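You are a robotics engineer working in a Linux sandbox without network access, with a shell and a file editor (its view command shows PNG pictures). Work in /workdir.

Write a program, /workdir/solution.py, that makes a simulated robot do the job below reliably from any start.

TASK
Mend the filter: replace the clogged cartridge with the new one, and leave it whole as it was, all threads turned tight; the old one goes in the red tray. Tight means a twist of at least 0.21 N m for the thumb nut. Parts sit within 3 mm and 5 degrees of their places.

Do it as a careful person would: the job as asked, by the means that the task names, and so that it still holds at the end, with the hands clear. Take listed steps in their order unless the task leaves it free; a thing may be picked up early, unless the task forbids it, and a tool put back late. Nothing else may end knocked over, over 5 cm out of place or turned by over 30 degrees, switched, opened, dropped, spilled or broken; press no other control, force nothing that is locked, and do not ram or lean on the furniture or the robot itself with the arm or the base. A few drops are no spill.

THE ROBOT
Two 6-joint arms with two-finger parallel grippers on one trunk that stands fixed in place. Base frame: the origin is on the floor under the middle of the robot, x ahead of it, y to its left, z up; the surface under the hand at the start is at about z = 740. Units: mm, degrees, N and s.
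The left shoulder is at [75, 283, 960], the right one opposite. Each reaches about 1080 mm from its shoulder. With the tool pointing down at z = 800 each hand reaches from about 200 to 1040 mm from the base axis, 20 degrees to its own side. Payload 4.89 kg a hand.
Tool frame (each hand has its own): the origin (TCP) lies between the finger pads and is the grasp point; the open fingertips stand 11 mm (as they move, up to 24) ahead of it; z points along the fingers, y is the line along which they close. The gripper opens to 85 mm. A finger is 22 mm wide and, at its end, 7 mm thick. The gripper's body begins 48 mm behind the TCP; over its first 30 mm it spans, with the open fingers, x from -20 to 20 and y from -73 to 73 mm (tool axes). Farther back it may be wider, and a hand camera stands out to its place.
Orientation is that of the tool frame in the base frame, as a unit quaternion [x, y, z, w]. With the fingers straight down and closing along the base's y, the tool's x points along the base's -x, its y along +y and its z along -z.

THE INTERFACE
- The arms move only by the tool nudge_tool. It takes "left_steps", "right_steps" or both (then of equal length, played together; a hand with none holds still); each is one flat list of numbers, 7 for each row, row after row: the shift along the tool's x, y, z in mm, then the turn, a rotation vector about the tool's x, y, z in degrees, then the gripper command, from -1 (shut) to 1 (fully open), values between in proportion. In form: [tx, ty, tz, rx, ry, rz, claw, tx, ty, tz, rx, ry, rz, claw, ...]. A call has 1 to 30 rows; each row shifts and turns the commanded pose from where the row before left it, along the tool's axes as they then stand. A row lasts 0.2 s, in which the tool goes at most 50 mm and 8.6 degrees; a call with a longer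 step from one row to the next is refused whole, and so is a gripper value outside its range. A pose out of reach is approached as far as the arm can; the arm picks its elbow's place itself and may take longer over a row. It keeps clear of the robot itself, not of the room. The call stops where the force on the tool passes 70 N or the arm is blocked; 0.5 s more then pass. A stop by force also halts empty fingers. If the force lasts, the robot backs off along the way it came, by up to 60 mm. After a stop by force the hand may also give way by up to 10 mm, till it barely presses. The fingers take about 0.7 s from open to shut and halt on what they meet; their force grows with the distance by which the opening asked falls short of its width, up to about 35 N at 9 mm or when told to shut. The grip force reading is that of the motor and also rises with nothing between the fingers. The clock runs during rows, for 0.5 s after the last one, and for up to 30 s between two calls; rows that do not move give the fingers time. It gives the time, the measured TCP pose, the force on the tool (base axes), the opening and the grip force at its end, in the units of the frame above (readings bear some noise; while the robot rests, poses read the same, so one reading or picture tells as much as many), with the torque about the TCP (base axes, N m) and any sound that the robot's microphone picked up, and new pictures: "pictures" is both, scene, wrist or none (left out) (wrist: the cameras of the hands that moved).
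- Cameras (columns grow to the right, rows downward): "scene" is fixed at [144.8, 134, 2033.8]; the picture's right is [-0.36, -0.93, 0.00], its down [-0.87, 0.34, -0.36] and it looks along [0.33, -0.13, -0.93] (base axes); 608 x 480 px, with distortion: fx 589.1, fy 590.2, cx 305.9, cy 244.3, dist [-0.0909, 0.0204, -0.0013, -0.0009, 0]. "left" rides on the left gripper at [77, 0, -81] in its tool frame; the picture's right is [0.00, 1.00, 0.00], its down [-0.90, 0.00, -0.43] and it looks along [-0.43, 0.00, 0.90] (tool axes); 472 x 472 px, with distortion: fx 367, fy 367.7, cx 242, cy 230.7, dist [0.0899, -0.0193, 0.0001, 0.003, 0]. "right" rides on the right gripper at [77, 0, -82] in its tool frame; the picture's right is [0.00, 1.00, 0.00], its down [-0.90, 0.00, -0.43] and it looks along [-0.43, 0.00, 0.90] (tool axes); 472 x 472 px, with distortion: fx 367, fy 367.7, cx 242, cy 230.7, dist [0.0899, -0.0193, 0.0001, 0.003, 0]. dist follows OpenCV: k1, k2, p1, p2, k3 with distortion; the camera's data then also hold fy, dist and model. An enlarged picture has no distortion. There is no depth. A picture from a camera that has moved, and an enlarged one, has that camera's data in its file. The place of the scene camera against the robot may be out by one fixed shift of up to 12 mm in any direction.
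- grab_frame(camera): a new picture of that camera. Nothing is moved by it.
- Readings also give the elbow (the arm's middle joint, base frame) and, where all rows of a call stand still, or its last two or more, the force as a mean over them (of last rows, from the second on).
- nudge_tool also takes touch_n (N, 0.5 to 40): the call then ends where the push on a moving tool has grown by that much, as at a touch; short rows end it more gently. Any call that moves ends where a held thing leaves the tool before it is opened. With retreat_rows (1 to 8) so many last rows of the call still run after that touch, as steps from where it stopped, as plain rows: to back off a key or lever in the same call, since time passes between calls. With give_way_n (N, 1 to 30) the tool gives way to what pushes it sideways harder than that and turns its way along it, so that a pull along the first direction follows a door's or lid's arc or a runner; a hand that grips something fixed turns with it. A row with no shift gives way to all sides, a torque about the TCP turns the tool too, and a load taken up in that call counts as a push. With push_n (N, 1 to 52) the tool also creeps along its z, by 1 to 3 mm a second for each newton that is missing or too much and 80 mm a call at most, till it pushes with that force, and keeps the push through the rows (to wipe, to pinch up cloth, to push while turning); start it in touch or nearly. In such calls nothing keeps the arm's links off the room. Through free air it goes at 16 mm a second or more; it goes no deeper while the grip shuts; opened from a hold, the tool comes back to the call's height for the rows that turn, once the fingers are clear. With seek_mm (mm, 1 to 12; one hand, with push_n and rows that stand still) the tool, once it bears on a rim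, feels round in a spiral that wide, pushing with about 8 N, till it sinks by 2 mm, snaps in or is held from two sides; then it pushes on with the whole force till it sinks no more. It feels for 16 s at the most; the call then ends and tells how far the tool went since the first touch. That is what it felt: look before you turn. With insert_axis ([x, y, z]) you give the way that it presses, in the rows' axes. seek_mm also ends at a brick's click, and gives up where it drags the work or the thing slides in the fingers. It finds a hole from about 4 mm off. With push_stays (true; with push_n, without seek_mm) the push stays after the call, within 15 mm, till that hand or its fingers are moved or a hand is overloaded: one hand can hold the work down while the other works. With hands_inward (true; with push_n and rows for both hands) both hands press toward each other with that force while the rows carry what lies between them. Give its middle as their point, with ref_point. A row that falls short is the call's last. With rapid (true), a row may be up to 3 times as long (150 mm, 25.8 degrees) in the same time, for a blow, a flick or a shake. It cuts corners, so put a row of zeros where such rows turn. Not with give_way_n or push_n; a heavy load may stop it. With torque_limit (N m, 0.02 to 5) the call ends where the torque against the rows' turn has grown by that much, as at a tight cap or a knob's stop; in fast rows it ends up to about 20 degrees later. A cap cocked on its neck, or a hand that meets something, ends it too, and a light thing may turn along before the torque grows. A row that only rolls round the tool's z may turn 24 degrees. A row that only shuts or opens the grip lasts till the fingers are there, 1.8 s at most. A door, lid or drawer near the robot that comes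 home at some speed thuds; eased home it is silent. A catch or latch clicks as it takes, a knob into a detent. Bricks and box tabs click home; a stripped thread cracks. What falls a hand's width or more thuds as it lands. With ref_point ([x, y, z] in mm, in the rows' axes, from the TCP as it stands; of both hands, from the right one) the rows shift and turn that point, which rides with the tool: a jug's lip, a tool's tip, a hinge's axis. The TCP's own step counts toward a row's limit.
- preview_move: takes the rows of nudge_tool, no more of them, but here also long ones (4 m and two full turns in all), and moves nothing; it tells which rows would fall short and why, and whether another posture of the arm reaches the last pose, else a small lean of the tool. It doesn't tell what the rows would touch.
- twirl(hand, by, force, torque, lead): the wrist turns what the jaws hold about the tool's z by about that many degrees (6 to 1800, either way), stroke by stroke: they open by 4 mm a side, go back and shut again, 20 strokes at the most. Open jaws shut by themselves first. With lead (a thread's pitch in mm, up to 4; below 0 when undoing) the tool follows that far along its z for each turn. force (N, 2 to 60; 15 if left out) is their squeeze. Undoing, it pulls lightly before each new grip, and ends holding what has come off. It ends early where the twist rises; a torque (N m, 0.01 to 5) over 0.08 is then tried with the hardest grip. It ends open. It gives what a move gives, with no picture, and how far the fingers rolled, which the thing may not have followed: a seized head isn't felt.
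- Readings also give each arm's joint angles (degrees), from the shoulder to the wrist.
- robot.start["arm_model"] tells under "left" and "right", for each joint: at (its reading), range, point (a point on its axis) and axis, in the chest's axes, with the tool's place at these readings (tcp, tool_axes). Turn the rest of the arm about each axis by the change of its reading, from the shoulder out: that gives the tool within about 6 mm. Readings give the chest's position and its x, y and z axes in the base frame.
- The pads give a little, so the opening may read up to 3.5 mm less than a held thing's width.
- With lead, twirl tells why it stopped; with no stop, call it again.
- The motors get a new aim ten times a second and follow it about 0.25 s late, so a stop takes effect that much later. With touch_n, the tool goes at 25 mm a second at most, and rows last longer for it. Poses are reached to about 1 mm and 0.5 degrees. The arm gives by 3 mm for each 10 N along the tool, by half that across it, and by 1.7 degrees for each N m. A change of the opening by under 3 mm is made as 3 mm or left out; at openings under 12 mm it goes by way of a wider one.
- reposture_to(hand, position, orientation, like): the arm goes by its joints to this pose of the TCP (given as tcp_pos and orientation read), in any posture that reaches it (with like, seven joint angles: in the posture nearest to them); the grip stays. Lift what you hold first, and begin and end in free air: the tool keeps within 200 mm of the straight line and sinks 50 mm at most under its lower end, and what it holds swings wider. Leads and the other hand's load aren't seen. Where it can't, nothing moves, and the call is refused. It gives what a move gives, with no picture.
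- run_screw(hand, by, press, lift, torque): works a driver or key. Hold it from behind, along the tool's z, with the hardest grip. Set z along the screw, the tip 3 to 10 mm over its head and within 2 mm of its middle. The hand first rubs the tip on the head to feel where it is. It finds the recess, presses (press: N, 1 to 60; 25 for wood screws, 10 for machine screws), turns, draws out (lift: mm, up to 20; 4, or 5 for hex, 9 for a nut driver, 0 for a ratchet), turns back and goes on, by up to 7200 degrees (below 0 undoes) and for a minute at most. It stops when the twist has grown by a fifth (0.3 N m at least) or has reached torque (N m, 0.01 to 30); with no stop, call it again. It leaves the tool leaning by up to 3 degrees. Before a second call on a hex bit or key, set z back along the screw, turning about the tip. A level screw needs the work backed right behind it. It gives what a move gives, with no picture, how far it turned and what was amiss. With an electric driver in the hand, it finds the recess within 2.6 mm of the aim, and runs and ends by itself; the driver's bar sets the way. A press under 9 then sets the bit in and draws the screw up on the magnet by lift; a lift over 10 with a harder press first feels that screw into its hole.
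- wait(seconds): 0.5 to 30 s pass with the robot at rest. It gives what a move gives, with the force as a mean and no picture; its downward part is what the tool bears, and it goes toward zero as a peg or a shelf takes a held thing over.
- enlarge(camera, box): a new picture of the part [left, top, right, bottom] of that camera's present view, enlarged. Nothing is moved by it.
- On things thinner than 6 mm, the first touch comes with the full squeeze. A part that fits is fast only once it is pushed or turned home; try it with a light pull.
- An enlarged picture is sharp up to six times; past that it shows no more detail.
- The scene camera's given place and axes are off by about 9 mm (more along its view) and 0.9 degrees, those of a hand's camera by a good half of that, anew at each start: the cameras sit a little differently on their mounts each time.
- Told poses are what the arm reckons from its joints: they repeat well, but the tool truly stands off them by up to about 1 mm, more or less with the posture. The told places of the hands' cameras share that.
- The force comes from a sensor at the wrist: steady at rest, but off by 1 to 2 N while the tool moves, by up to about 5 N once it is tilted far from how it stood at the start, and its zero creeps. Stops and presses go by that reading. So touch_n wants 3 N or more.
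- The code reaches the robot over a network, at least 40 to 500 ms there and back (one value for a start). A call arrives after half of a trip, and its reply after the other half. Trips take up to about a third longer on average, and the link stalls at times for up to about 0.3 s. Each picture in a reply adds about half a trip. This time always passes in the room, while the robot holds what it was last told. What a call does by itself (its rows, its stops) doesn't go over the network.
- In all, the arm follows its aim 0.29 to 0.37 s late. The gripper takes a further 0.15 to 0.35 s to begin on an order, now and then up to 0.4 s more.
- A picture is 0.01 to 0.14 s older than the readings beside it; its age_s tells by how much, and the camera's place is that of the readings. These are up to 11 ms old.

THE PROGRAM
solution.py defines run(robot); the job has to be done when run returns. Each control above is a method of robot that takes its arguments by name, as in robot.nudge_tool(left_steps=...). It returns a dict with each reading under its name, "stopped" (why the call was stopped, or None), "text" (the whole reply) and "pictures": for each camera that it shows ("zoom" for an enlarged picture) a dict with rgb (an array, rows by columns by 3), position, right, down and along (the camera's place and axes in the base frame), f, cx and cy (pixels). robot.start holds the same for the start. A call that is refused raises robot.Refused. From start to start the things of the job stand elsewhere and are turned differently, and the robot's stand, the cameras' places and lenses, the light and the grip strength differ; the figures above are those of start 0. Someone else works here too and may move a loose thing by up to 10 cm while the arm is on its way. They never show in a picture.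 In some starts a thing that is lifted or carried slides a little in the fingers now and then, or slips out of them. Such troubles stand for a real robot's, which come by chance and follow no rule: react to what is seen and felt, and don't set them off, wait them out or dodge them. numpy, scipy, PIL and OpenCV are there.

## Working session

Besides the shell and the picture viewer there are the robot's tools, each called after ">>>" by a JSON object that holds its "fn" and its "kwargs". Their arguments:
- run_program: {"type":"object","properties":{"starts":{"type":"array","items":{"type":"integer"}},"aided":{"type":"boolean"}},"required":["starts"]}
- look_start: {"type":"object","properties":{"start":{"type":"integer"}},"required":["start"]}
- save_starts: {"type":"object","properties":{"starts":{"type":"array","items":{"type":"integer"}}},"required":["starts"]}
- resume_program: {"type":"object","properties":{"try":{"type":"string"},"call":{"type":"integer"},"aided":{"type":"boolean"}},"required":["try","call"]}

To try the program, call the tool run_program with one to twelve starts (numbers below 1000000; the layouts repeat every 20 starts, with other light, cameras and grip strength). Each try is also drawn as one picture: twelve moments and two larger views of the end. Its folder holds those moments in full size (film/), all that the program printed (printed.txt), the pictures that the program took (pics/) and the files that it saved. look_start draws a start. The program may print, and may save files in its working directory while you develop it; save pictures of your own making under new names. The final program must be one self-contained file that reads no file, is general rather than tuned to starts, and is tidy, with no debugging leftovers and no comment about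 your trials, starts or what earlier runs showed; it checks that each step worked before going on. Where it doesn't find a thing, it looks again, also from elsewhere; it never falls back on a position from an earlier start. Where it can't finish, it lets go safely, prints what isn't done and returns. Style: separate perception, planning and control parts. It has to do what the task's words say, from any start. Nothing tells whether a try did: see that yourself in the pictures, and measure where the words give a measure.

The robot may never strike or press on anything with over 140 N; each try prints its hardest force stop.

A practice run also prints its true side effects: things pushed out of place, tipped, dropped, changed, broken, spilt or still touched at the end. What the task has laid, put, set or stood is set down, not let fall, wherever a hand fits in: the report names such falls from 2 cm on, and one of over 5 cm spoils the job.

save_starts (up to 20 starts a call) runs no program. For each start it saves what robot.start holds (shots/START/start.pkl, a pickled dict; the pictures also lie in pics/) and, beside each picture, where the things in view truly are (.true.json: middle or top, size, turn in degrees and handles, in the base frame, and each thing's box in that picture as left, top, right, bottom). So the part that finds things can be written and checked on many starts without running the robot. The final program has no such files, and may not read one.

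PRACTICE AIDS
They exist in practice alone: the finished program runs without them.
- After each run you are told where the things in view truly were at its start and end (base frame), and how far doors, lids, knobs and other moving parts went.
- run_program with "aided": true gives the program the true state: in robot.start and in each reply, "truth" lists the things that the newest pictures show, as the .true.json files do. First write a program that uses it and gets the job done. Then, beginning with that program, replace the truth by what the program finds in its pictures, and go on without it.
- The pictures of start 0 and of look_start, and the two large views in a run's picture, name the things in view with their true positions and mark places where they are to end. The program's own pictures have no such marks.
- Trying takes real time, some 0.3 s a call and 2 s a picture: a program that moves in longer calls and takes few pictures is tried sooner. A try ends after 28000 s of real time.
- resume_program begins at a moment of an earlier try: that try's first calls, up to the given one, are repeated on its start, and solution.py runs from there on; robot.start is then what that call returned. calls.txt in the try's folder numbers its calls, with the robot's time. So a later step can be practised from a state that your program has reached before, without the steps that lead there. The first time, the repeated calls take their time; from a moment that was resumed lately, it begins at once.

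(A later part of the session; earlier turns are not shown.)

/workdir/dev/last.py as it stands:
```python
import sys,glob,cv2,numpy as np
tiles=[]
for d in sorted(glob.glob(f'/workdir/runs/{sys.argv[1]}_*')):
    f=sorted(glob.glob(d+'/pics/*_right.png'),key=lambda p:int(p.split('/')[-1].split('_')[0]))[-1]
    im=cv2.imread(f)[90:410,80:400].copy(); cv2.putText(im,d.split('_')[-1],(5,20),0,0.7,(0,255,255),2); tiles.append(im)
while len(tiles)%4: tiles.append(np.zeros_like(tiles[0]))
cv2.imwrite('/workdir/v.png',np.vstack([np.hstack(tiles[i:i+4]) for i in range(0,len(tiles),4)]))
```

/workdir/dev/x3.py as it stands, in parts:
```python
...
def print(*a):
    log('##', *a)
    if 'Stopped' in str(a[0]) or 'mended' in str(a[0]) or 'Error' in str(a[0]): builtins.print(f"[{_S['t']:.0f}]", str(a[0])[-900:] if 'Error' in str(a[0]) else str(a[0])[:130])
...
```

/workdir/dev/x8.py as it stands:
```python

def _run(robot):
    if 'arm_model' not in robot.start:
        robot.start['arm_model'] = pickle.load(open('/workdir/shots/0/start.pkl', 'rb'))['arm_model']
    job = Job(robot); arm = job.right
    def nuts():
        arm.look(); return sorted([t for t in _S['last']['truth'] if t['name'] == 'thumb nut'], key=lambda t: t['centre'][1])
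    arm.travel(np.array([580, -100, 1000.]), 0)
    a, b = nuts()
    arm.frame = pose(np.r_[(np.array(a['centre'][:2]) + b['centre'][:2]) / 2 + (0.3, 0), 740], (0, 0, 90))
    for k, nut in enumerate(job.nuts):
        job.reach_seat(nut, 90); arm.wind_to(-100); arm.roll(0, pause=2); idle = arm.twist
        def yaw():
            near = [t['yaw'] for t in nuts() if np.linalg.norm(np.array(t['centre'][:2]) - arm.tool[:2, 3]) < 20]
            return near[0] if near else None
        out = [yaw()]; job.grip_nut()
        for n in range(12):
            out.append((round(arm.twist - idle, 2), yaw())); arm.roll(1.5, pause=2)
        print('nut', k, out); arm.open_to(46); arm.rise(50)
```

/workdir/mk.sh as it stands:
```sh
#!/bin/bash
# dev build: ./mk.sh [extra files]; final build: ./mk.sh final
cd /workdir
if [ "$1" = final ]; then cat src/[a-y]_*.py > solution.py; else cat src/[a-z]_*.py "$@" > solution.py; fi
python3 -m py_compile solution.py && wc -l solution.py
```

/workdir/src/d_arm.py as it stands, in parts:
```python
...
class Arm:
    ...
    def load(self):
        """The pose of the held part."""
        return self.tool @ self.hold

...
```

View /workdir/v.png

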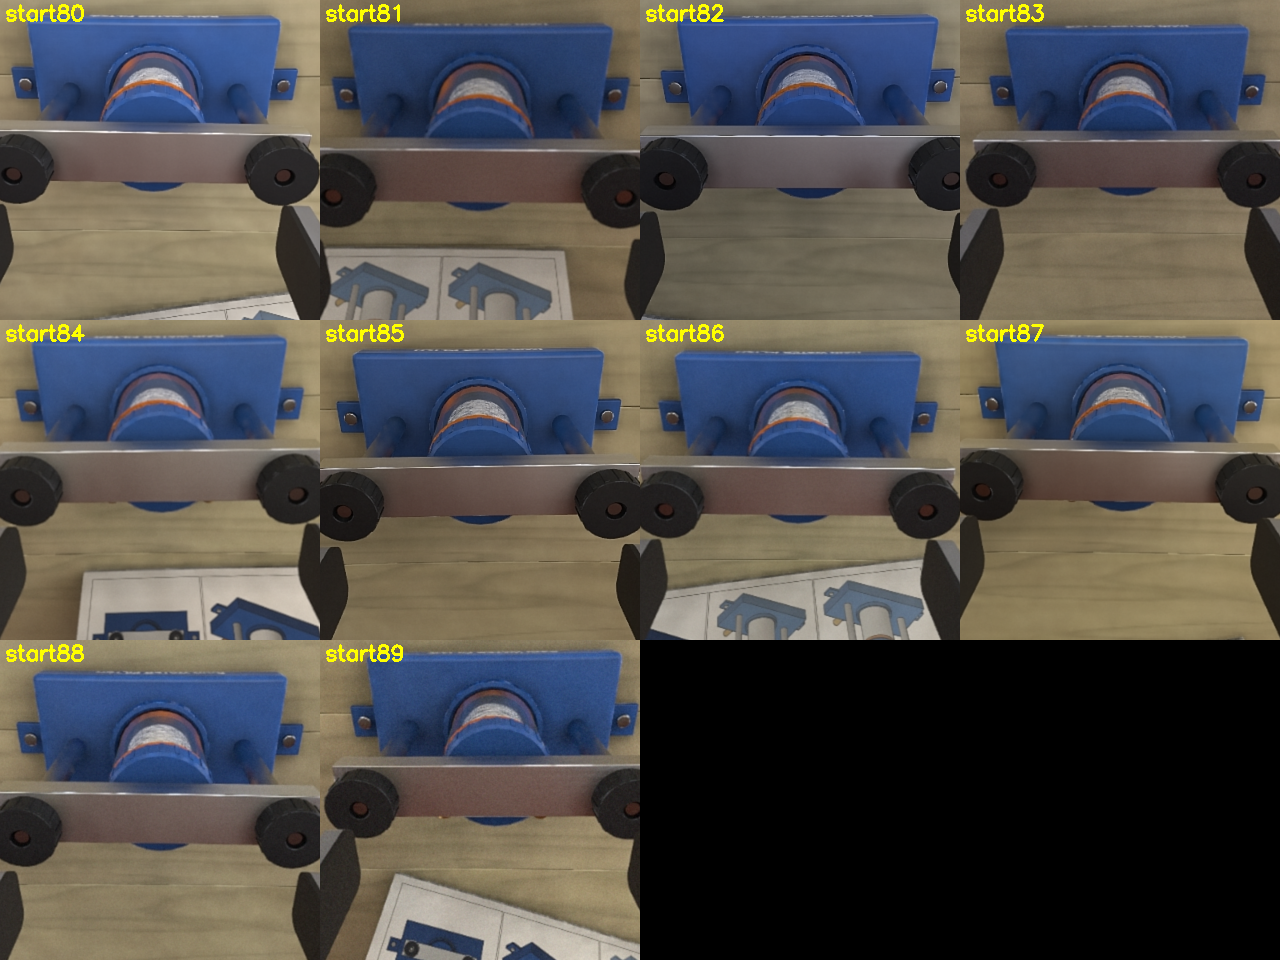

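>>> {"fn": "run_program", "kwargs": {"starts": [90,91,92,93,94,95,96,97,98,99]}}

```text
start 90: the program ran to its end; ended at 1013 s after 548 calls; force stops 0; side effects: none; picture: runs/026_start90/film.png
truly, at the start (base frame, mm): new cartridge middle [568.0, 136.0, 770.0], turned 79.0 degrees; clear sleeve middle [533.0, -50.0, 798.0], turned -90.0 degrees; filter lid middle [533.0, -50.0, 837.0], turned -90.0 degrees; clamp bar middle [533.0, -50.0, 854.0], turned -90.0 degrees; thumb nut middle [533.0, 10.0, 869.0], turned -90.0 degrees; thumb nut middle [533.0, -110.0, 869.0], turned -90.0 degrees; clogged cartridge middle [533.0, -50.0, 792.0], turned -90.0 degrees; red tray top [588.0, -350.0, 744.0], turned 180.0 degrees; red tray middle [588.0, -350.0, 757.0], turned -90.0 degrees; leaflet middle [934.0, -177.0, 873.0], turned -101.0 degrees
truly, at the end (base frame, mm): new cartridge middle [532.0, -51.0, 792.0], turned 79.0 degrees; clear sleeve middle [533.0, -50.0, 798.0], turned -91.0 degrees; filter lid middle [533.0, -50.0, 837.0], turned -90.0 degrees; clamp bar middle [533.0, -50.0, 854.0], turned -90.0 degrees; thumb nut middle [533.0, 10.0, 869.0], turned -69.0 degrees; thumb nut middle [533.0, -110.0, 869.0], turned -63.0 degrees; clogged cartridge middle [587.0, -350.0, 774.0], turned 180.0 degrees; red tray top [588.0, -350.0, 744.0], turned 180.0 degrees; red tray middle [588.0, -350.0, 757.0], turned -90.0 degrees
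The filter is mended.

start 91: the program ran to its end; ended at 990 s after 560 calls; force stops 0; side effects: none; picture: runs/026_start91/film.png
truly, at the start (base frame, mm): new cartridge middle [738.0, 216.0, 770.0], turned 38.0 degrees; clear sleeve middle [583.0, 100.0, 798.0], turned -90.0 degrees; filter lid middle [583.0, 100.0, 837.0], turned -90.0 degrees; clamp bar middle [583.0, 100.0, 854.0], turned -90.0 degrees; thumb nut middle [583.0, 160.0, 869.0], turned -90.0 degrees; thumb nut middle [583.0, 40.0, 869.0], turned -90.0 degrees; clogged cartridge middle [583.0, 100.0, 792.0], turned -90.0 degrees; red tray top [638.0, -200.0, 744.0], turned -180.0 degrees; red tray middle [638.0, -200.0, 757.0], turned -90.0 degrees
truly, at the end (base frame, mm): new cartridge middle [583.0, 100.0, 792.0], turned 38.0 degrees; clear sleeve middle [584.0, 101.0, 798.0], turned -90.0 degrees; filter lid middle [583.0, 101.0, 837.0], turned -90.0 degrees; clamp bar middle [583.0, 100.0, 854.0], turned -90.0 degrees; thumb nut middle [583.0, 160.0, 869.0], turned -73.0 degrees; thumb nut middle [583.0, 40.0, 869.0], turned -63.0 degrees; clogged cartridge middle [639.0, -201.0, 774.0], turned 180.0 degrees; red tray top [638.0, -200.0, 744.0], turned 180.0 degrees; red tray middle [638.0, -200.0, 757.0], turned -90.0 degrees
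The thumb nut: the fingers missed it.
The filter is mended.

start 92: the program ran to its end; ended at 955 s after 535 calls; force stops 0; side effects: none; picture: runs/026_start92/film.png
truly, at the start (base frame, mm): new cartridge middle [669.0, 86.0, 770.0], turned 135.0 degrees; clear sleeve middle [533.0, 0.0, 798.0], turned -90.0 degrees; filter lid middle [533.0, 0.0, 837.0], turned -90.0 degrees; clamp bar middle [533.0, 0.0, 854.0], turned -90.0 degrees; thumb nut middle [533.0, 60.0, 869.0], turned -90.0 degrees; thumb nut middle [533.0, -60.0, 869.0], turned -90.0 degrees; clogged cartridge middle [533.0, 0.0, 792.0], turned -90.0 degrees; red tray top [588.0, -300.0, 744.0], turned -180.0 degrees; red tray middle [588.0, -300.0, 757.0], turned -90.0 degrees; plastic plant pot middle [728.0, -600.0, 800.0], turned -90.0 degrees
truly, at the end (base frame, mm): new cartridge middle [533.0, 0.0, 792.0], turned 134.0 degrees; clear sleeve middle [532.0, 0.0, 798.0], turned -94.0 degrees; filter lid middle [532.0, 0.0, 837.0], turned -90.0 degrees; clamp bar middle [533.0, 0.0, 854.0], turned -91.0 degrees; thumb nut middle [533.0, 60.0, 869.0], turned -67.0 degrees; thumb nut middle [533.0, -60.0, 869.0], turned -59.0 degrees; clogged cartridge middle [589.0, -299.0, 774.0], turned 180.0 degrees; red tray top [588.0, -300.0, 744.0], turned -180.0 degrees; red tray middle [588.0, -300.0, 757.0], turned -90.0 degrees; plastic plant pot middle [728.0, -600.0, 800.0], turned -90.0 degrees
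The filter is mended.

start 93: the program ran to its end; ended at 963 s after 537 calls; force stops 0; side effects: none; picture: runs/026_start93/film.png
truly, at the start (base frame, mm): new cartridge middle [718.0, 218.0, 770.0], turned 57.0 degrees; clear sleeve middle [583.0, 50.0, 798.0], turned -90.0 degrees; filter lid middle [583.0, 50.0, 837.0], turned -90.0 degrees; clamp bar middle [583.0, 50.0, 854.0], turned -90.0 degrees; thumb nut middle [583.0, 110.0, 869.0], turned -90.0 degrees; thumb nut middle [583.0, -10.0, 869.0], turned -90.0 degrees; clogged cartridge middle [583.0, 50.0, 792.0], turned -90.0 degrees; red tray top [638.0, -250.0, 744.0], turned 180.0 degrees; red tray middle [638.0, -250.0, 757.0], turned -90.0 degrees
truly, at the end (base frame, mm): new cartridge middle [584.0, 50.0, 792.0], turned 56.0 degrees; clear sleeve middle [584.0, 50.0, 798.0], turned -90.0 degrees; filter lid middle [584.0, 51.0, 837.0], turned -96.0 degrees; clamp bar middle [584.0, 49.0, 854.0], turned -90.0 degrees; thumb nut middle [583.0, 110.0, 869.0], turned -64.0 degrees; thumb nut middle [583.0, -10.0, 869.0], turned -63.0 degrees; clogged cartridge middle [638.0, -249.0, 774.0], turned 180.0 degrees; red tray top [638.0, -250.0, 744.0], turned 180.0 degrees; red tray middle [638.0, -250.0, 757.0], turned -90.0 degrees
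The filter is mended.

start 94: the program ran to its end; ended at 1006 s after 555 calls; force stops 0; side effects: none; picture: runs/026_start94/film.png
truly, at the start (base frame, mm): new cartridge middle [620.0, 244.0, 770.0], turned -16.0 degrees; clear sleeve middle [483.0, -50.0, 798.0], turned -90.0 degrees; filter lid middle [483.0, -50.0, 837.0], turned -90.0 degrees; clamp bar middle [483.0, -50.0, 854.0], turned -90.0 degrees; thumb nut middle [483.0, 10.0, 869.0], turned -90.0 degrees; thumb nut middle [483.0, -110.0, 869.0], turned -90.0 degrees; clogged cartridge middle [483.0, -50.0, 792.0], turned -90.0 degrees; red tray top [538.0, -350.0, 744.0], turned 180.0 degrees; red tray middle [538.0, -350.0, 757.0], turned -90.0 degrees; leaflet middle [845.0, -156.0, 873.0], turned -75.0 degrees
truly, at the end (base frame, mm): new cartridge middle [483.0, -50.0, 792.0], turned -16.0 degrees; clear sleeve middle [483.0, -49.0, 798.0], turned -90.0 degrees; filter lid middle [483.0, -50.0, 837.0], turned -91.0 degrees; clamp bar middle [483.0, -50.0, 854.0], turned -91.0 degrees; thumb nut middle [483.0, 10.0, 869.0], turned -66.0 degrees; thumb nut middle [483.0, -110.0, 869.0], turned -58.0 degrees; clogged cartridge middle [540.0, -352.0, 774.0], turned -179.0 degrees; red tray top [538.0, -350.0, 744.0], turned 180.0 degrees; red tray middle [538.0, -350.0, 757.0], turned -90.0 degrees; plastic plant pot middle [678.0, -650.0, 800.0], turned -90.0 degrees
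The filter is mended.

start 95: the program ran to its end; ended at 1060 s after 545 calls; force stops 0; side effects: none; picture: runs/026_start95/film.png
truly, at the start (base frame, mm): new cartridge middle [460.0, 26.0, 770.0], turned 2.0 degrees; clear sleeve middle [583.0, 0.0, 798.0], turned -90.0 degrees; filter lid middle [583.0, 0.0, 837.0], turned -90.0 degrees; clamp bar middle [583.0, 0.0, 854.0], turned -90.0 degrees; thumb nut middle [583.0, 60.0, 869.0], turned -90.0 degrees; thumb nut middle [583.0, -60.0, 869.0], turned -90.0 degrees; clogged cartridge middle [583.0, 0.0, 792.0], turned -90.0 degrees; red tray top [638.0, -300.0, 744.0], turned 180.0 degrees; red tray middle [638.0, -300.0, 757.0], turned -90.0 degrees
truly, at the end (base frame, mm): new cartridge middle [583.0, 0.0, 792.0], turned 2.0 degrees; clear sleeve middle [583.0, 0.0, 798.0], turned -90.0 degrees; filter lid middle [584.0, 0.0, 837.0], turned -90.0 degrees; clamp bar middle [583.0, 0.0, 854.0], turned -90.0 degrees; thumb nut middle [583.0, 60.0, 869.0], turned -67.0 degrees; thumb nut middle [583.0, -60.0, 869.0], turned -64.0 degrees; clogged cartridge middle [639.0, -300.0, 774.0], turned 179.0 degrees; red tray top [638.0, -300.0, 744.0], turned 180.0 degrees; red tray middle [638.0, -300.0, 757.0], turned -90.0 degrees
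The filter is mended.

start 96: the program ran to its end; ended at 944 s after 564 calls; force stops 0; side effects: none; picture: runs/026_start96/film.png
truly, at the start (base frame, mm): new cartridge middle [508.0, 173.0, 770.0], turned 100.0 degrees; clear sleeve middle [533.0, 0.0, 798.0], turned -90.0 degrees; filter lid middle [533.0, 0.0, 837.0], turned -90.0 degrees; clamp bar middle [533.0, 0.0, 854.0], turned -90.0 degrees; thumb nut middle [533.0, 60.0, 869.0], turned -90.0 degrees; thumb nut middle [533.0, -60.0, 869.0], turned -90.0 degrees; clogged cartridge middle [533.0, 0.0, 792.0], turned -90.0 degrees; red tray top [588.0, -300.0, 744.0], turned 180.0 degrees; red tray middle [588.0, -300.0, 757.0], turned -90.0 degrees; leaflet middle [882.0, -80.0, 873.0], turned -79.0 degrees
truly, at the end (base frame, mm): new cartridge middle [534.0, 0.0, 792.0], turned 97.0 degrees; clear sleeve middle [534.0, 0.0, 798.0], turned -90.0 degrees; filter lid middle [533.0, 0.0, 837.0], turned -90.0 degrees; clamp bar middle [534.0, -1.0, 854.0], turned -90.0 degrees; thumb nut middle [533.0, 60.0, 869.0], turned -66.0 degrees; thumb nut middle [533.0, -60.0, 869.0], turned -61.0 degrees; clogged cartridge middle [589.0, -301.0, 774.0], turned 175.0 degrees; red tray top [588.0, -300.0, 744.0], turned 180.0 degrees; red tray middle [588.0, -300.0, 757.0], turned -90.0 degrees; plastic plant pot middle [728.0, -600.0, 800.0], turned -90.0 degrees
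The thumb nut: it slipped out of the fingers.
The new cartridge: it isn't where it was seen.
The filter is mended.

start 97: the program ran to its end; ended at 960 s after 545 calls; force stops 0; side effects: none; picture: runs/026_start97/film.png
truly, at the start (base frame, mm): new cartridge middle [629.0, 275.0, 770.0], turned -87.0 degrees; clear sleeve middle [583.0, -100.0, 798.0], turned -90.0 degrees; filter lid middle [583.0, -100.0, 837.0], turned -90.0 degrees; clamp bar middle [583.0, -100.0, 854.0], turned -90.0 degrees; thumb nut middle [583.0, -40.0, 869.0], turned -90.0 degrees; thumb nut middle [583.0, -160.0, 869.0], turned -90.0 degrees; clogged cartridge middle [583.0, -100.0, 792.0], turned -90.0 degrees; red tray top [638.0, -400.0, 744.0], turned 180.0 degrees; red tray middle [638.0, -400.0, 757.0], turned -90.0 degrees; leaflet middle [962.0, -236.0, 873.0], turned -98.0 degrees; plastic plant pot middle [778.0, -700.0, 800.0], turned -90.0 degrees
truly, at the end (base frame, mm): new cartridge middle [584.0, -100.0, 792.0], turned -86.0 degrees; clear sleeve middle [584.0, -101.0, 798.0], turned -90.0 degrees; filter lid middle [584.0, -100.0, 837.0], turned -90.0 degrees; clamp bar middle [584.0, -101.0, 854.0], turned -90.0 degrees; thumb nut middle [583.0, -40.0, 869.0], turned -66.0 degrees; thumb nut middle [583.0, -160.0, 869.0], turned -42.0 degrees; clogged cartridge middle [639.0, -400.0, 774.0], turned 179.0 degrees; red tray top [638.0, -400.0, 744.0], turned 180.0 degrees; red tray middle [638.0, -400.0, 757.0], turned -90.0 degrees
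The filter is mended.

start 98: the program ran to its end; ended at 1067 s after 602 calls; force stops 0; side effects: none; picture: runs/026_start98/film.png
truly, at the start (base frame, mm): new cartridge middle [449.0, 157.0, 770.0], turned 124.0 degrees; clear sleeve middle [633.0, -100.0, 798.0], turned -90.0 degrees; filter lid middle [633.0, -100.0, 837.0], turned -90.0 degrees; clamp bar middle [633.0, -100.0, 854.0], turned -90.0 degrees; thumb nut middle [633.0, -40.0, 869.0], turned -90.0 degrees; thumb nut middle [633.0, -160.0, 869.0], turned -90.0 degrees; clogged cartridge middle [633.0, -100.0, 792.0], turned -90.0 degrees; red tray top [688.0, -400.0, 744.0], turned -180.0 degrees; red tray middle [688.0, -400.0, 757.0], turned -90.0 degrees; leaflet middle [883.0, -88.0, 873.0], turned -83.0 degrees
truly, at the end (base frame, mm): new cartridge middle [633.0, -100.0, 792.0], turned 124.0 degrees; clear sleeve middle [633.0, -101.0, 798.0], turned -90.0 degrees; filter lid middle [633.0, -100.0, 837.0], turned -89.0 degrees; clamp bar middle [633.0, -100.0, 854.0], turned -90.0 degrees; thumb nut middle [633.0, -40.0, 869.0], turned -11.0 degrees; thumb nut middle [633.0, -160.0, 869.0], turned -39.0 degrees; clogged cartridge middle [689.0, -400.0, 774.0], turned -179.0 degrees; red tray top [688.0, -400.0, 744.0], turned 180.0 degrees; red tray middle [688.0, -400.0, 757.0], turned -90.0 degrees
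The thumb nut: the fingers missed it.
The thumb nut has to be brought into the open or stood up.
The filter is mended.

start 99: the program ran to its end; ended at 935 s after 554 calls; force stops 0; side effects: none; picture: runs/026_start99/film.png
truly, at the start (base frame, mm): new cartridge middle [598.0, 215.0, 770.0], turned -7.0 degrees; clear sleeve middle [483.0, 0.0, 798.0], turned -90.0 degrees; filter lid middle [483.0, 0.0, 837.0], turned -90.0 degrees; clamp bar middle [483.0, 0.0, 854.0], turned -90.0 degrees; thumb nut middle [483.0, 60.0, 869.0], turned -90.0 degrees; thumb nut middle [483.0, -60.0, 869.0], turned -90.0 degrees; clogged cartridge middle [483.0, 0.0, 792.0], turned -90.0 degrees; red tray top [538.0, -300.0, 744.0], turned 180.0 degrees; red tray middle [538.0, -300.0, 757.0], turned -90.0 degrees; leaflet middle [777.0, -24.0, 873.0], turned -94.0 degrees
truly, at the end (base frame, mm): new cartridge middle [483.0, 0.0, 792.0], turned -11.0 degrees; clear sleeve middle [484.0, 0.0, 798.0], turned -90.0 degrees; filter lid middle [483.0, 1.0, 837.0], turned -90.0 degrees; clamp bar middle [483.0, -1.0, 854.0], turned -91.0 degrees; thumb nut middle [483.0, 60.0, 869.0], turned -68.0 degrees; thumb nut middle [483.0, -60.0, 869.0], turned -68.0 degrees; clogged cartridge middle [538.0, -300.0, 774.0], turned 180.0 degrees; red tray top [538.0, -300.0, 744.0], turned 180.0 degrees; red tray middle [538.0, -300.0, 757.0], turned -90.0 degrees; plastic plant pot middle [678.0, -600.0, 800.0], turned -90.0 degrees
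The filter is mended.
```

```bash
cd /workdir; python3 dev/last.py 026; sed -i 's/np.array(\[580, -100, 1000.\])/np.array([540, -80, 1070.])/' dev/x8.py; ./mk.sh dev/x8.py
```

```text
1560 solution.py
```

View /workdir/v.png

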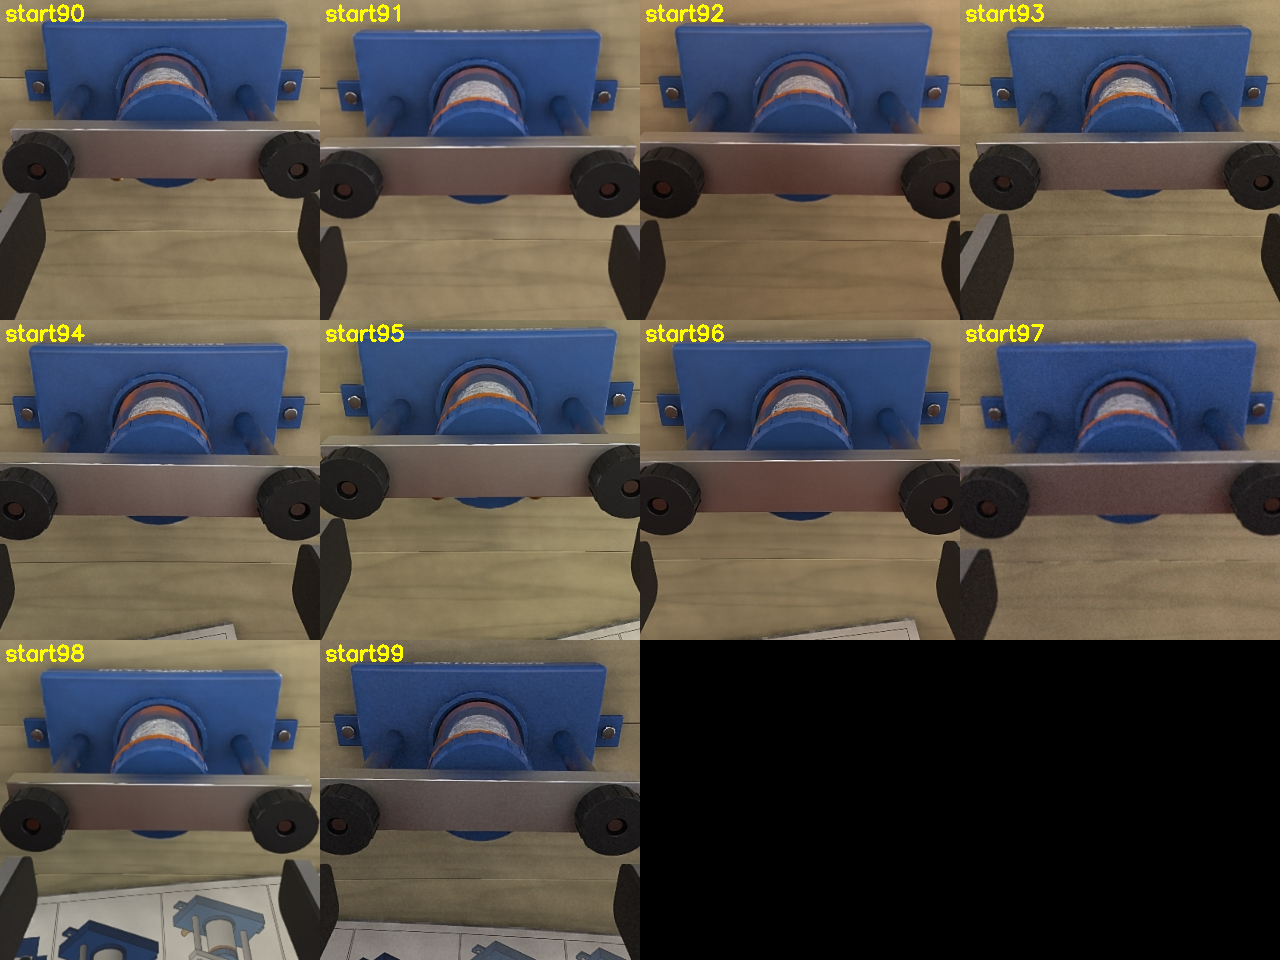

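>>> {"fn": "resume_program", "kwargs": {"try": "025_start87", "call": 603, "aided": true}}

```text
start 87: the program ran to its end; ended at 1250 s after 68 calls; force stops 0; side effects: none; picture: runs/027_start87/film.png
truly, at the start (base frame, mm): new cartridge middle [421.0, 134.0, 770.0], turned 43.0 degrees; clear sleeve middle [483.0, -50.0, 798.0], turned -90.0 degrees; filter lid middle [483.0, -50.0, 837.0], turned -90.0 degrees; clamp bar middle [483.0, -50.0, 854.0], turned -90.0 degrees; thumb nut middle [483.0, 10.0, 869.0], turned -90.0 degrees; thumb nut middle [483.0, -110.0, 869.0], turned -90.0 degrees; clogged cartridge middle [483.0, -50.0, 792.0], turned -90.0 degrees; red tray top [538.0, -350.0, 744.0], turned 180.0 degrees; red tray middle [538.0, -350.0, 757.0], turned -90.0 degrees
truly, at the end (base frame, mm): new cartridge middle [483.0, -50.0, 792.0], turned 42.0 degrees; clear sleeve middle [483.0, -50.0, 798.0], turned -90.0 degrees; filter lid middle [483.0, -48.0, 837.0], turned -90.0 degrees; clamp bar middle [484.0, -51.0, 854.0], turned -90.0 degrees; thumb nut middle [483.0, 10.0, 869.0], turned -73.0 degrees; thumb nut middle [483.0, -110.0, 869.0], turned -70.0 degrees; clogged cartridge middle [539.0, -350.0, 774.0], turned -180.0 degrees; red tray top [538.0, -350.0, 744.0], turned 180.0 degrees; red tray middle [538.0, -350.0, 757.0], turned -90.0 degrees; leaflet middle [885.0, -93.0, 873.0], turned -73.0 degrees
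[1206] nut 0 [-67.0, (0.02, -67.0), (0.43, -68.0), (0.4, -68.0), (0.37, -68.0), (0.42, -69.0), (0.35, -69.0), (0.2, -69.0), (0.25, -70.0), (0.26, -70.0), (0.31, -70.0), (0.22, -70.0), (0.22, -70.0)]
[1247] nut 1 [-69.0, (-0.04, -69.0), (0.07, -69.0), (0.11, -69.0), (0.19, -69.0), (0.15, -70.0), (0.29, -70.0), (0.35, -70.0), (0.43, -71.0), (0.51, -71.0), (0.54, -72.0), (0.43, -72.0), (0.42, -73.0)]
time 1250.1 calls 68
```

>>> {"fn": "resume_program", "kwargs": {"try": "026_start97", "call": 545, "aided": true}}

```text
start 97: the program ran to its end; ended at 1033 s after 68 calls; force stops 0; side effects: none; picture: runs/028_start97/film.png
truly, at the start (base frame, mm): new cartridge middle [629.0, 275.0, 770.0], turned -87.0 degrees; clear sleeve middle [583.0, -100.0, 798.0], turned -90.0 degrees; filter lid middle [583.0, -100.0, 837.0], turned -90.0 degrees; clamp bar middle [583.0, -100.0, 854.0], turned -90.0 degrees; thumb nut middle [583.0, -40.0, 869.0], turned -90.0 degrees; thumb nut middle [583.0, -160.0, 869.0], turned -90.0 degrees; clogged cartridge middle [583.0, -100.0, 792.0], turned -90.0 degrees; red tray top [638.0, -400.0, 744.0], turned 180.0 degrees; red tray middle [638.0, -400.0, 757.0], turned -90.0 degrees; leaflet middle [962.0, -236.0, 873.0], turned -98.0 degrees; plastic plant pot middle [778.0, -700.0, 800.0], turned -90.0 degrees
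truly, at the end (base frame, mm): new cartridge middle [584.0, -100.0, 792.0], turned -86.0 degrees; clear sleeve middle [584.0, -101.0, 798.0], turned -90.0 degrees; filter lid middle [584.0, -100.0, 837.0], turned -90.0 degrees; clamp bar middle [584.0, -101.0, 854.0], turned -90.0 degrees; thumb nut middle [583.0, -40.0, 869.0], turned -70.0 degrees; clogged cartridge middle [639.0, -400.0, 774.0], turned 179.0 degrees; red tray middle [638.0, -400.0, 757.0], turned -90.0 degrees; leaflet middle [962.0, -236.0, 873.0], turned -98.0 degrees
[995] nut 0 [-42.0, (0.02, -42.0), (0.38, -42.0), (0.37, -43.0), (0.34, -43.0), (0.29, -43.0), (0.28, -44.0), (0.29, -44.0), (0.21, -44.0), (0.25, -44.0), (-0.03, -44.0), (0.16, -44.0), (0.15, -44.0)]
[1030] nut 1 [-66.0, (0.02, -66.0), (0.44, -66.0), (0.45, -67.0), (0.41, -67.0), (0.47, -68.0), (0.39, -68.0), (0.37, -69.0), (0.34, -69.0), (0.29, -69.0), (0.29, -69.0), (0.14, -70.0), (0.29, -70.0)]
time 1032.9 calls 68
```

>>> {"fn": "resume_program", "kwargs": {"try": "026_start98", "call": 602, "aided": true}}

```text
start 98: the program ran to its end; ended at 1138 s after 68 calls; force stops 0; side effects: none; picture: runs/029_start98/film.png
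truly, at the start (base frame, mm): new cartridge middle [449.0, 157.0, 770.0], turned 124.0 degrees; clear sleeve middle [633.0, -100.0, 798.0], turned -90.0 degrees; filter lid middle [633.0, -100.0, 837.0], turned -90.0 degrees; clamp bar middle [633.0, -100.0, 854.0], turned -90.0 degrees; thumb nut middle [633.0, -40.0, 869.0], turned -90.0 degrees; thumb nut middle [633.0, -160.0, 869.0], turned -90.0 degrees; clogged cartridge middle [633.0, -100.0, 792.0], turned -90.0 degrees; red tray top [688.0, -400.0, 744.0], turned -180.0 degrees; red tray middle [688.0, -400.0, 757.0], turned -90.0 degrees; leaflet middle [883.0, -88.0, 873.0], turned -83.0 degrees
truly, at the end (base frame, mm): new cartridge middle [633.0, -100.0, 792.0], turned 124.0 degrees; clear sleeve middle [633.0, -101.0, 798.0], turned -90.0 degrees; filter lid middle [633.0, -100.0, 837.0], turned -89.0 degrees; clamp bar middle [633.0, -100.0, 854.0], turned -90.0 degrees; thumb nut middle [633.0, -40.0, 869.0], turned -16.0 degrees; thumb nut middle [633.0, -160.0, 869.0], turned -40.0 degrees; clogged cartridge middle [689.0, -400.0, 774.0], turned -179.0 degrees; red tray top [688.0, -400.0, 744.0], turned 180.0 degrees; leaflet middle [883.0, -88.0, 873.0], turned -83.0 degrees; red tray middle [688.0, -400.0, 757.0], turned -90.0 degrees
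[1102] nut 0 [-39.0, (0.02, -39.0), (0.28, -39.0), (0.36, -39.0), (0.23, -39.0), (0.23, -40.0), (0.29, -40.0), (0.02, -40.0), (0.13, -40.0), (0.13, -40.0), (0.1, -40.0), (0.13, -40.0), (0.22, -40.0)]
[1135] nut 1 [-11.0, (0.03, -11.0), (0.47, -11.0), (0.48, -12.0), (0.49, -12.0), (0.48, -13.0), (0.46, -13.0), (0.4, -14.0), (0.44, -14.0), (0.24, -15.0), (0.32, -15.0), (0.31, -15.0), (0.24, -15.0)]
time 1138.2 calls 68
```

```bash
cd /workdir; ./mk.sh final; md5sum solution.py final_025.py runs/026_start99/solution.py
```

```text
1472 solution.py
5b5ba5eb818e3eacacfb7923412776e9  solution.py
5b5ba5eb818e3eacacfb7923412776e9  final_025.py
5b5ba5eb818e3eacacfb7923412776e9  runs/026_start99/solution.py
```

```bash
cd /workdir; python3 - <<'EOF'
import glob,json,numpy as np
for d in ('025_start81','026_start91','026_start96','026_start98'):
    fs=sorted(glob.glob(f'runs/{d}/pics/*.json'),key=lambda p:int(p.split('/')[-1].split('_')[0]))
    out=[]
    for f in fs:
        j=json.load(open(f)); n=int(f.split('/')[-1].split('_')[0])
        if n>60 and 'position' in j: out.append(f"{n}{f.split('_')[-1][0]}{np.round(j['position']).astype(int).tolist()}".replace(' ',''))
    print(d,' '.join(out),'\n')
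EOF
```

```text
025_start81 62r[316,-231,1151] 126r[432,-347,929] 136r[317,-229,1152] 194r[522,-348,928] 204r[318,-229,1153] 210r[483,-178,956] 217r[353,-307,929] 227r[316,-228,1152] 232r[482,-178,938] 239r[382,-470,932] 248r[318,-228,1152] 254r[483,-177,901] 260r[363,-155,960] 270r[316,-231,1152] 273r[316,-481,1152] 280r[483,-178,898] 285r[512,-401,1034] 288r[462,-400,932] 291r[462,-400,880] 298l[476,315,1150] 303l[551,393,950] 309l[552,393,876] 314l[484,-24,1034] 317l[484,-23,916] 325l[397,-100,1016] 330r[293,-78,1153] 335r[362,-156,954] 341r[364,-155,881] 345r[483,-176,1037] 348r[483,-176,968] 357r[396,-101,1017] 360r[306,-391,1152] 364r[380,-469,928] 370r[383,-469,852] 375r[484,-178,1008] 384r[396,-99,1018] 387r[293,-231,1152] 392r[350,-306,923] 403r[292,-228,1151] 407r[264,-298,924] 414r[266,-298,849] 418r[483,-178,1006] 422r[482,-179,989] 429r[396,-99,1017] 432r[356,-271,1152] 437r[431,-348,924] 443r[432,-348,849] 447r[481,-237,1006] 492r[446,-271,1152] 497r[520,-346,923] 503r[522,-346,848] 507r[481,-116,1005] 511r[483,-116,982] 607r[463,-401,1151] 610r[463,-400,1152] 612r[396,-100,1016] 

026_start91 62l[506,302,1151] 67r[417,-31,1152] 129r[543,-145,930] 139r[416,-30,1152] 196r[473,-98,928] 206r[416,-30,1153] 213r[584,23,956] 219r[453,-227,928] 229r[416,-27,1151] 235r[584,23,938] 241r[454,-7,933] 251r[418,-31,1153] 256r[583,24,902] 263r[624,-145,960] 272r[416,-31,1153] 279r[583,24,900] 283r[613,-200,1036] 286r[563,-199,932] 290r[563,-200,882] 297l[660,213,1150] 301l[738,290,950] 308l[738,290,876] 312l[582,174,1032] 315l[582,175,915] 324l[495,99,1016] 329r[548,-69,1151] 333r[624,-144,956] 339r[624,-145,880] 344r[583,24,1038] 348r[584,25,967] 356r[496,100,1017] 359r[377,71,1153] 364r[455,-6,926] 370r[455,-7,851] 374r[584,24,1007] 386r[496,101,1018] 389r[376,-148,1153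] 393r[452,-225,923] 399r[453,-225,847] 403r[582,24,1004] 405r[583,24,989] 413r[497,100,1018] 416r[465,-70,1152] 420r[542,-142,925] 426r[543,-144,849] 431r[583,-36,1007] 474r[398,-21,1152] 478r[473,-95,924] 490r[395,-21,1151] 494r[383,-114,925] 500r[384,-114,850] 504r[584,84,1008] 610r[562,-200,1154] 613r[562,-200,1153] 616r[495,101,1019] 

026_start96 64r[366,-130,1154] 133r[416,-171,1152] 138r[493,-247,924] 144r[494,-247,849] 151r[493,-248,928] 161r[366,-130,1152] 217r[424,-198,930] 227r[367,-132,1153] 234r[533,-77,956] 240r[401,-327,928] 250r[366,-132,1153] 255r[534,-77,939] 262r[403,-106,932] 271r[365,-132,1152] 277r[534,-78,902] 283r[575,-249,960] 293r[366,-131,1152] 299r[534,-78,897] 303r[561,-301,1032] 307r[512,-301,931] 310r[512,-301,880] 317l[432,171,1150] 321l[508,248,950] 326l[432,171,1150] 330l[588,232,949] 336l[589,231,875] 340l[535,76,1032] 344l[535,78,915] 352l[448,-1,1016] 357r[497,-172,1152] 362r[574,-250,954] 368r[574,-248,880] 372r[533,-77,1036] 376r[533,-78,966] 385r[447,-1,1018] 388r[326,-30,1152] 392r[404,-106,927] 398r[405,-107,851] 402r[534,-78,1008] 412r[446,0,1017] 415r[326,-251,1152] 419r[400,-327,924] 425r[401,-327,848] 430r[533,-79,1006] 432r[533,-79,991] 439r[447,0,1018] 442r[416,-171,1152] 446r[492,-249,925] 453r[493,-248,849] 457r[533,-138,1007] 460r[534,-138,981] 503r[347,-123,1152] 507r[423,-200,924] 514r[424,-200,848] 518r[533,-19,1005] 613r[514,-302,1150] 616r[512,-302,1152] 618r[448,0,1018] 

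026_start98 69r[554,-351,1153] 74r[556,100,1153] 78r[633,176,1153] 81r[465,-231,1152] 143r[581,-346,930] 153r[466,-231,1153] 210r[672,-347,929] 220r[465,-232,1152] 226r[631,-178,956] 232r[502,-307,929] 242r[465,-229,1152] 248r[632,-176,939] 254r[533,-467,933] 264r[466,-230,1154] 269r[632,-177,902] 275r[502,-148,962] 285r[464,-231,1153] 292r[632,-176,900] 296r[661,-402,1034] 299r[611,-400,933] 302r[612,-400,882] 310l[372,160,1151] 314l[446,234,950] 320l[448,234,875] 324l[631,-23,1032] 328l[632,-23,914] 336l[543,-100,1016] 341r[426,-70,1153] 346r[502,-148,954] 352r[502,-147,879] 356r[630,-178,1036] 360r[631,-177,966] 369r[546,-100,1018] 372r[457,-390,1154] 376r[532,-468,927] 382r[532,-468,853] 387r[632,-177,1009] 396r[546,-101,1018] 399r[425,-230,1153] 403r[501,-307,923] 410r[502,-306,848] 414r[632,-176,1005] 418r[631,-176,989] 425r[547,-101,1019] 428r[505,-269,1152] 433r[580,-348,926] 439r[581,-346,850] 443r[630,-237,1007] 489r[598,-269,1153] 493r[672,-347,923] 504r[596,-269,1151] 508r[665,-256,925] 518r[675,-295,854] 523r[465,-230,1151] 527r[583,-347,934] 536r[507,-270,1152] 540r[582,-344,924] 547r[583,-344,849] 551r[631,-116,1007] 653r[609,-400,1154] 656r[612,-400,1153] 659r[545,-100,1018] 
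```

```bash
cd /workdir; python3 - <<'EOF'
import cv2,numpy as np
rows=[[('025_start81',n,'right') for n in (387,392,403,407)],[('026_start91',n,'right') for n in (474,478,490,494)],
      [('026_start96',133,'right'),('026_start96',138,'right'),('026_start96',317,'left'),('026_start96',326,'left')],[('026_start98',n,'right') for n in (489,493,504,508)]]
def tile(d,n,c):
    im=cv2.resize(cv2.imread(f'runs/{d}/pics/{n:03d}_{c}.png'),(320,320),interpolation=cv2.INTER_AREA); cv2.putText(im,f'{d[-2:]} #{n}',(5,20),0,0.7,(0,255,255),2); return im
cv2.imwrite('v.png',np.vstack([np.hstack([tile(*t) for t in r]) for r in rows]))
EOF
```

```text
(no output)
```

View /workdir/v.png

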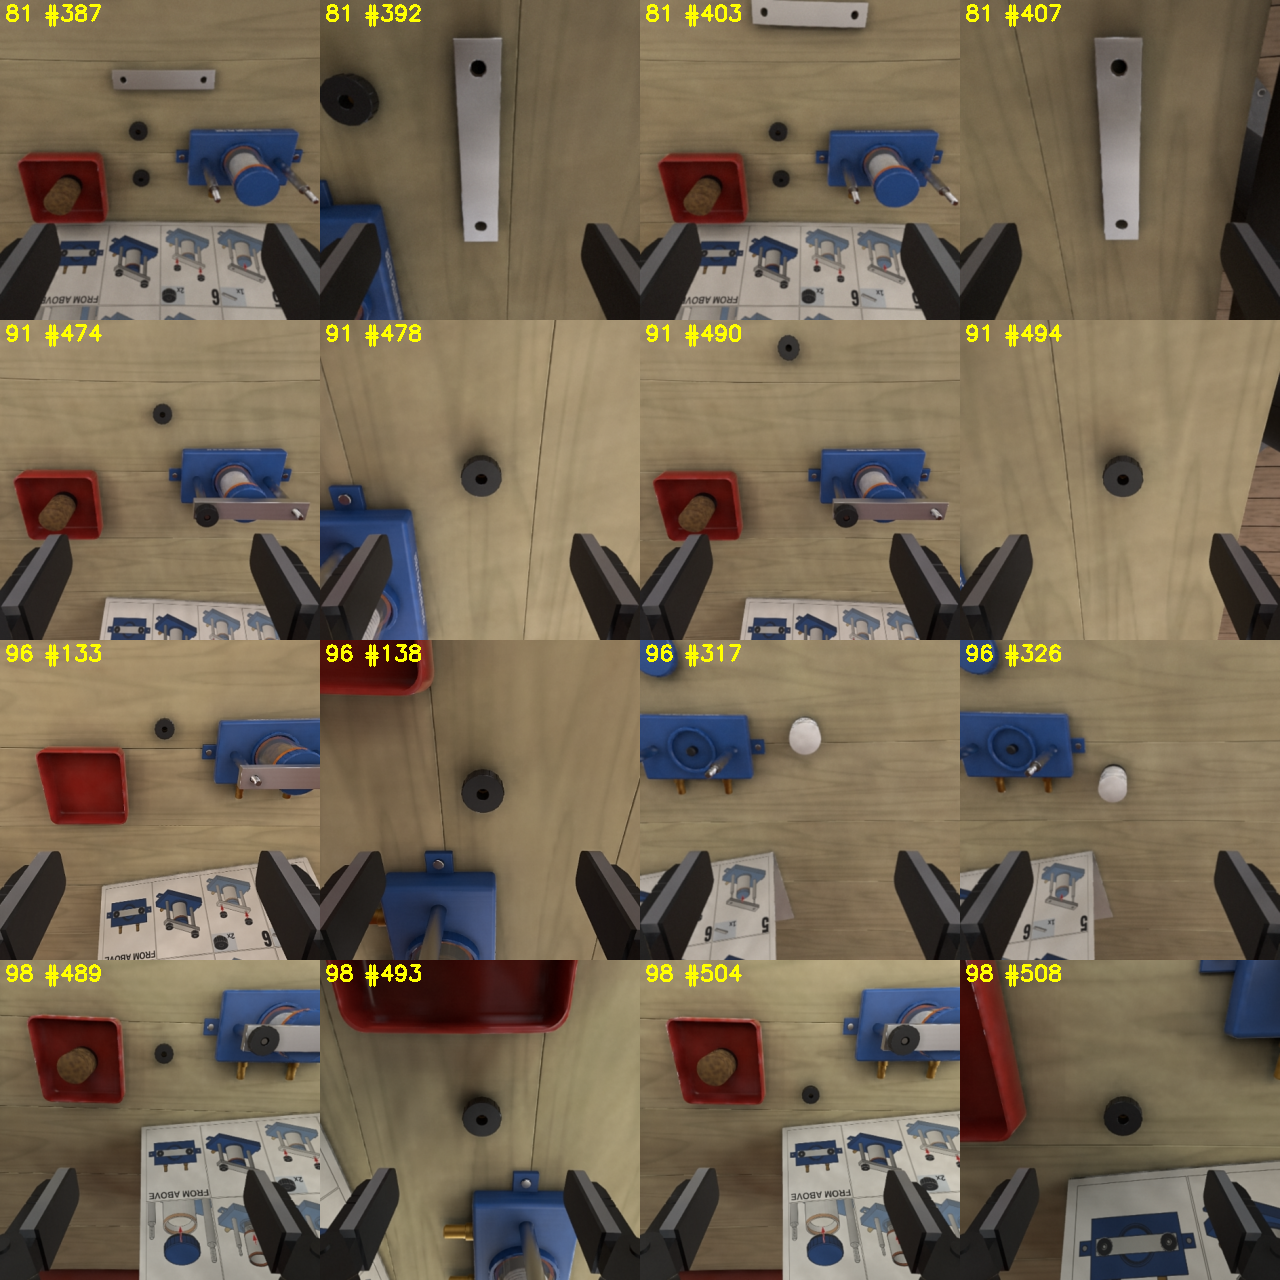

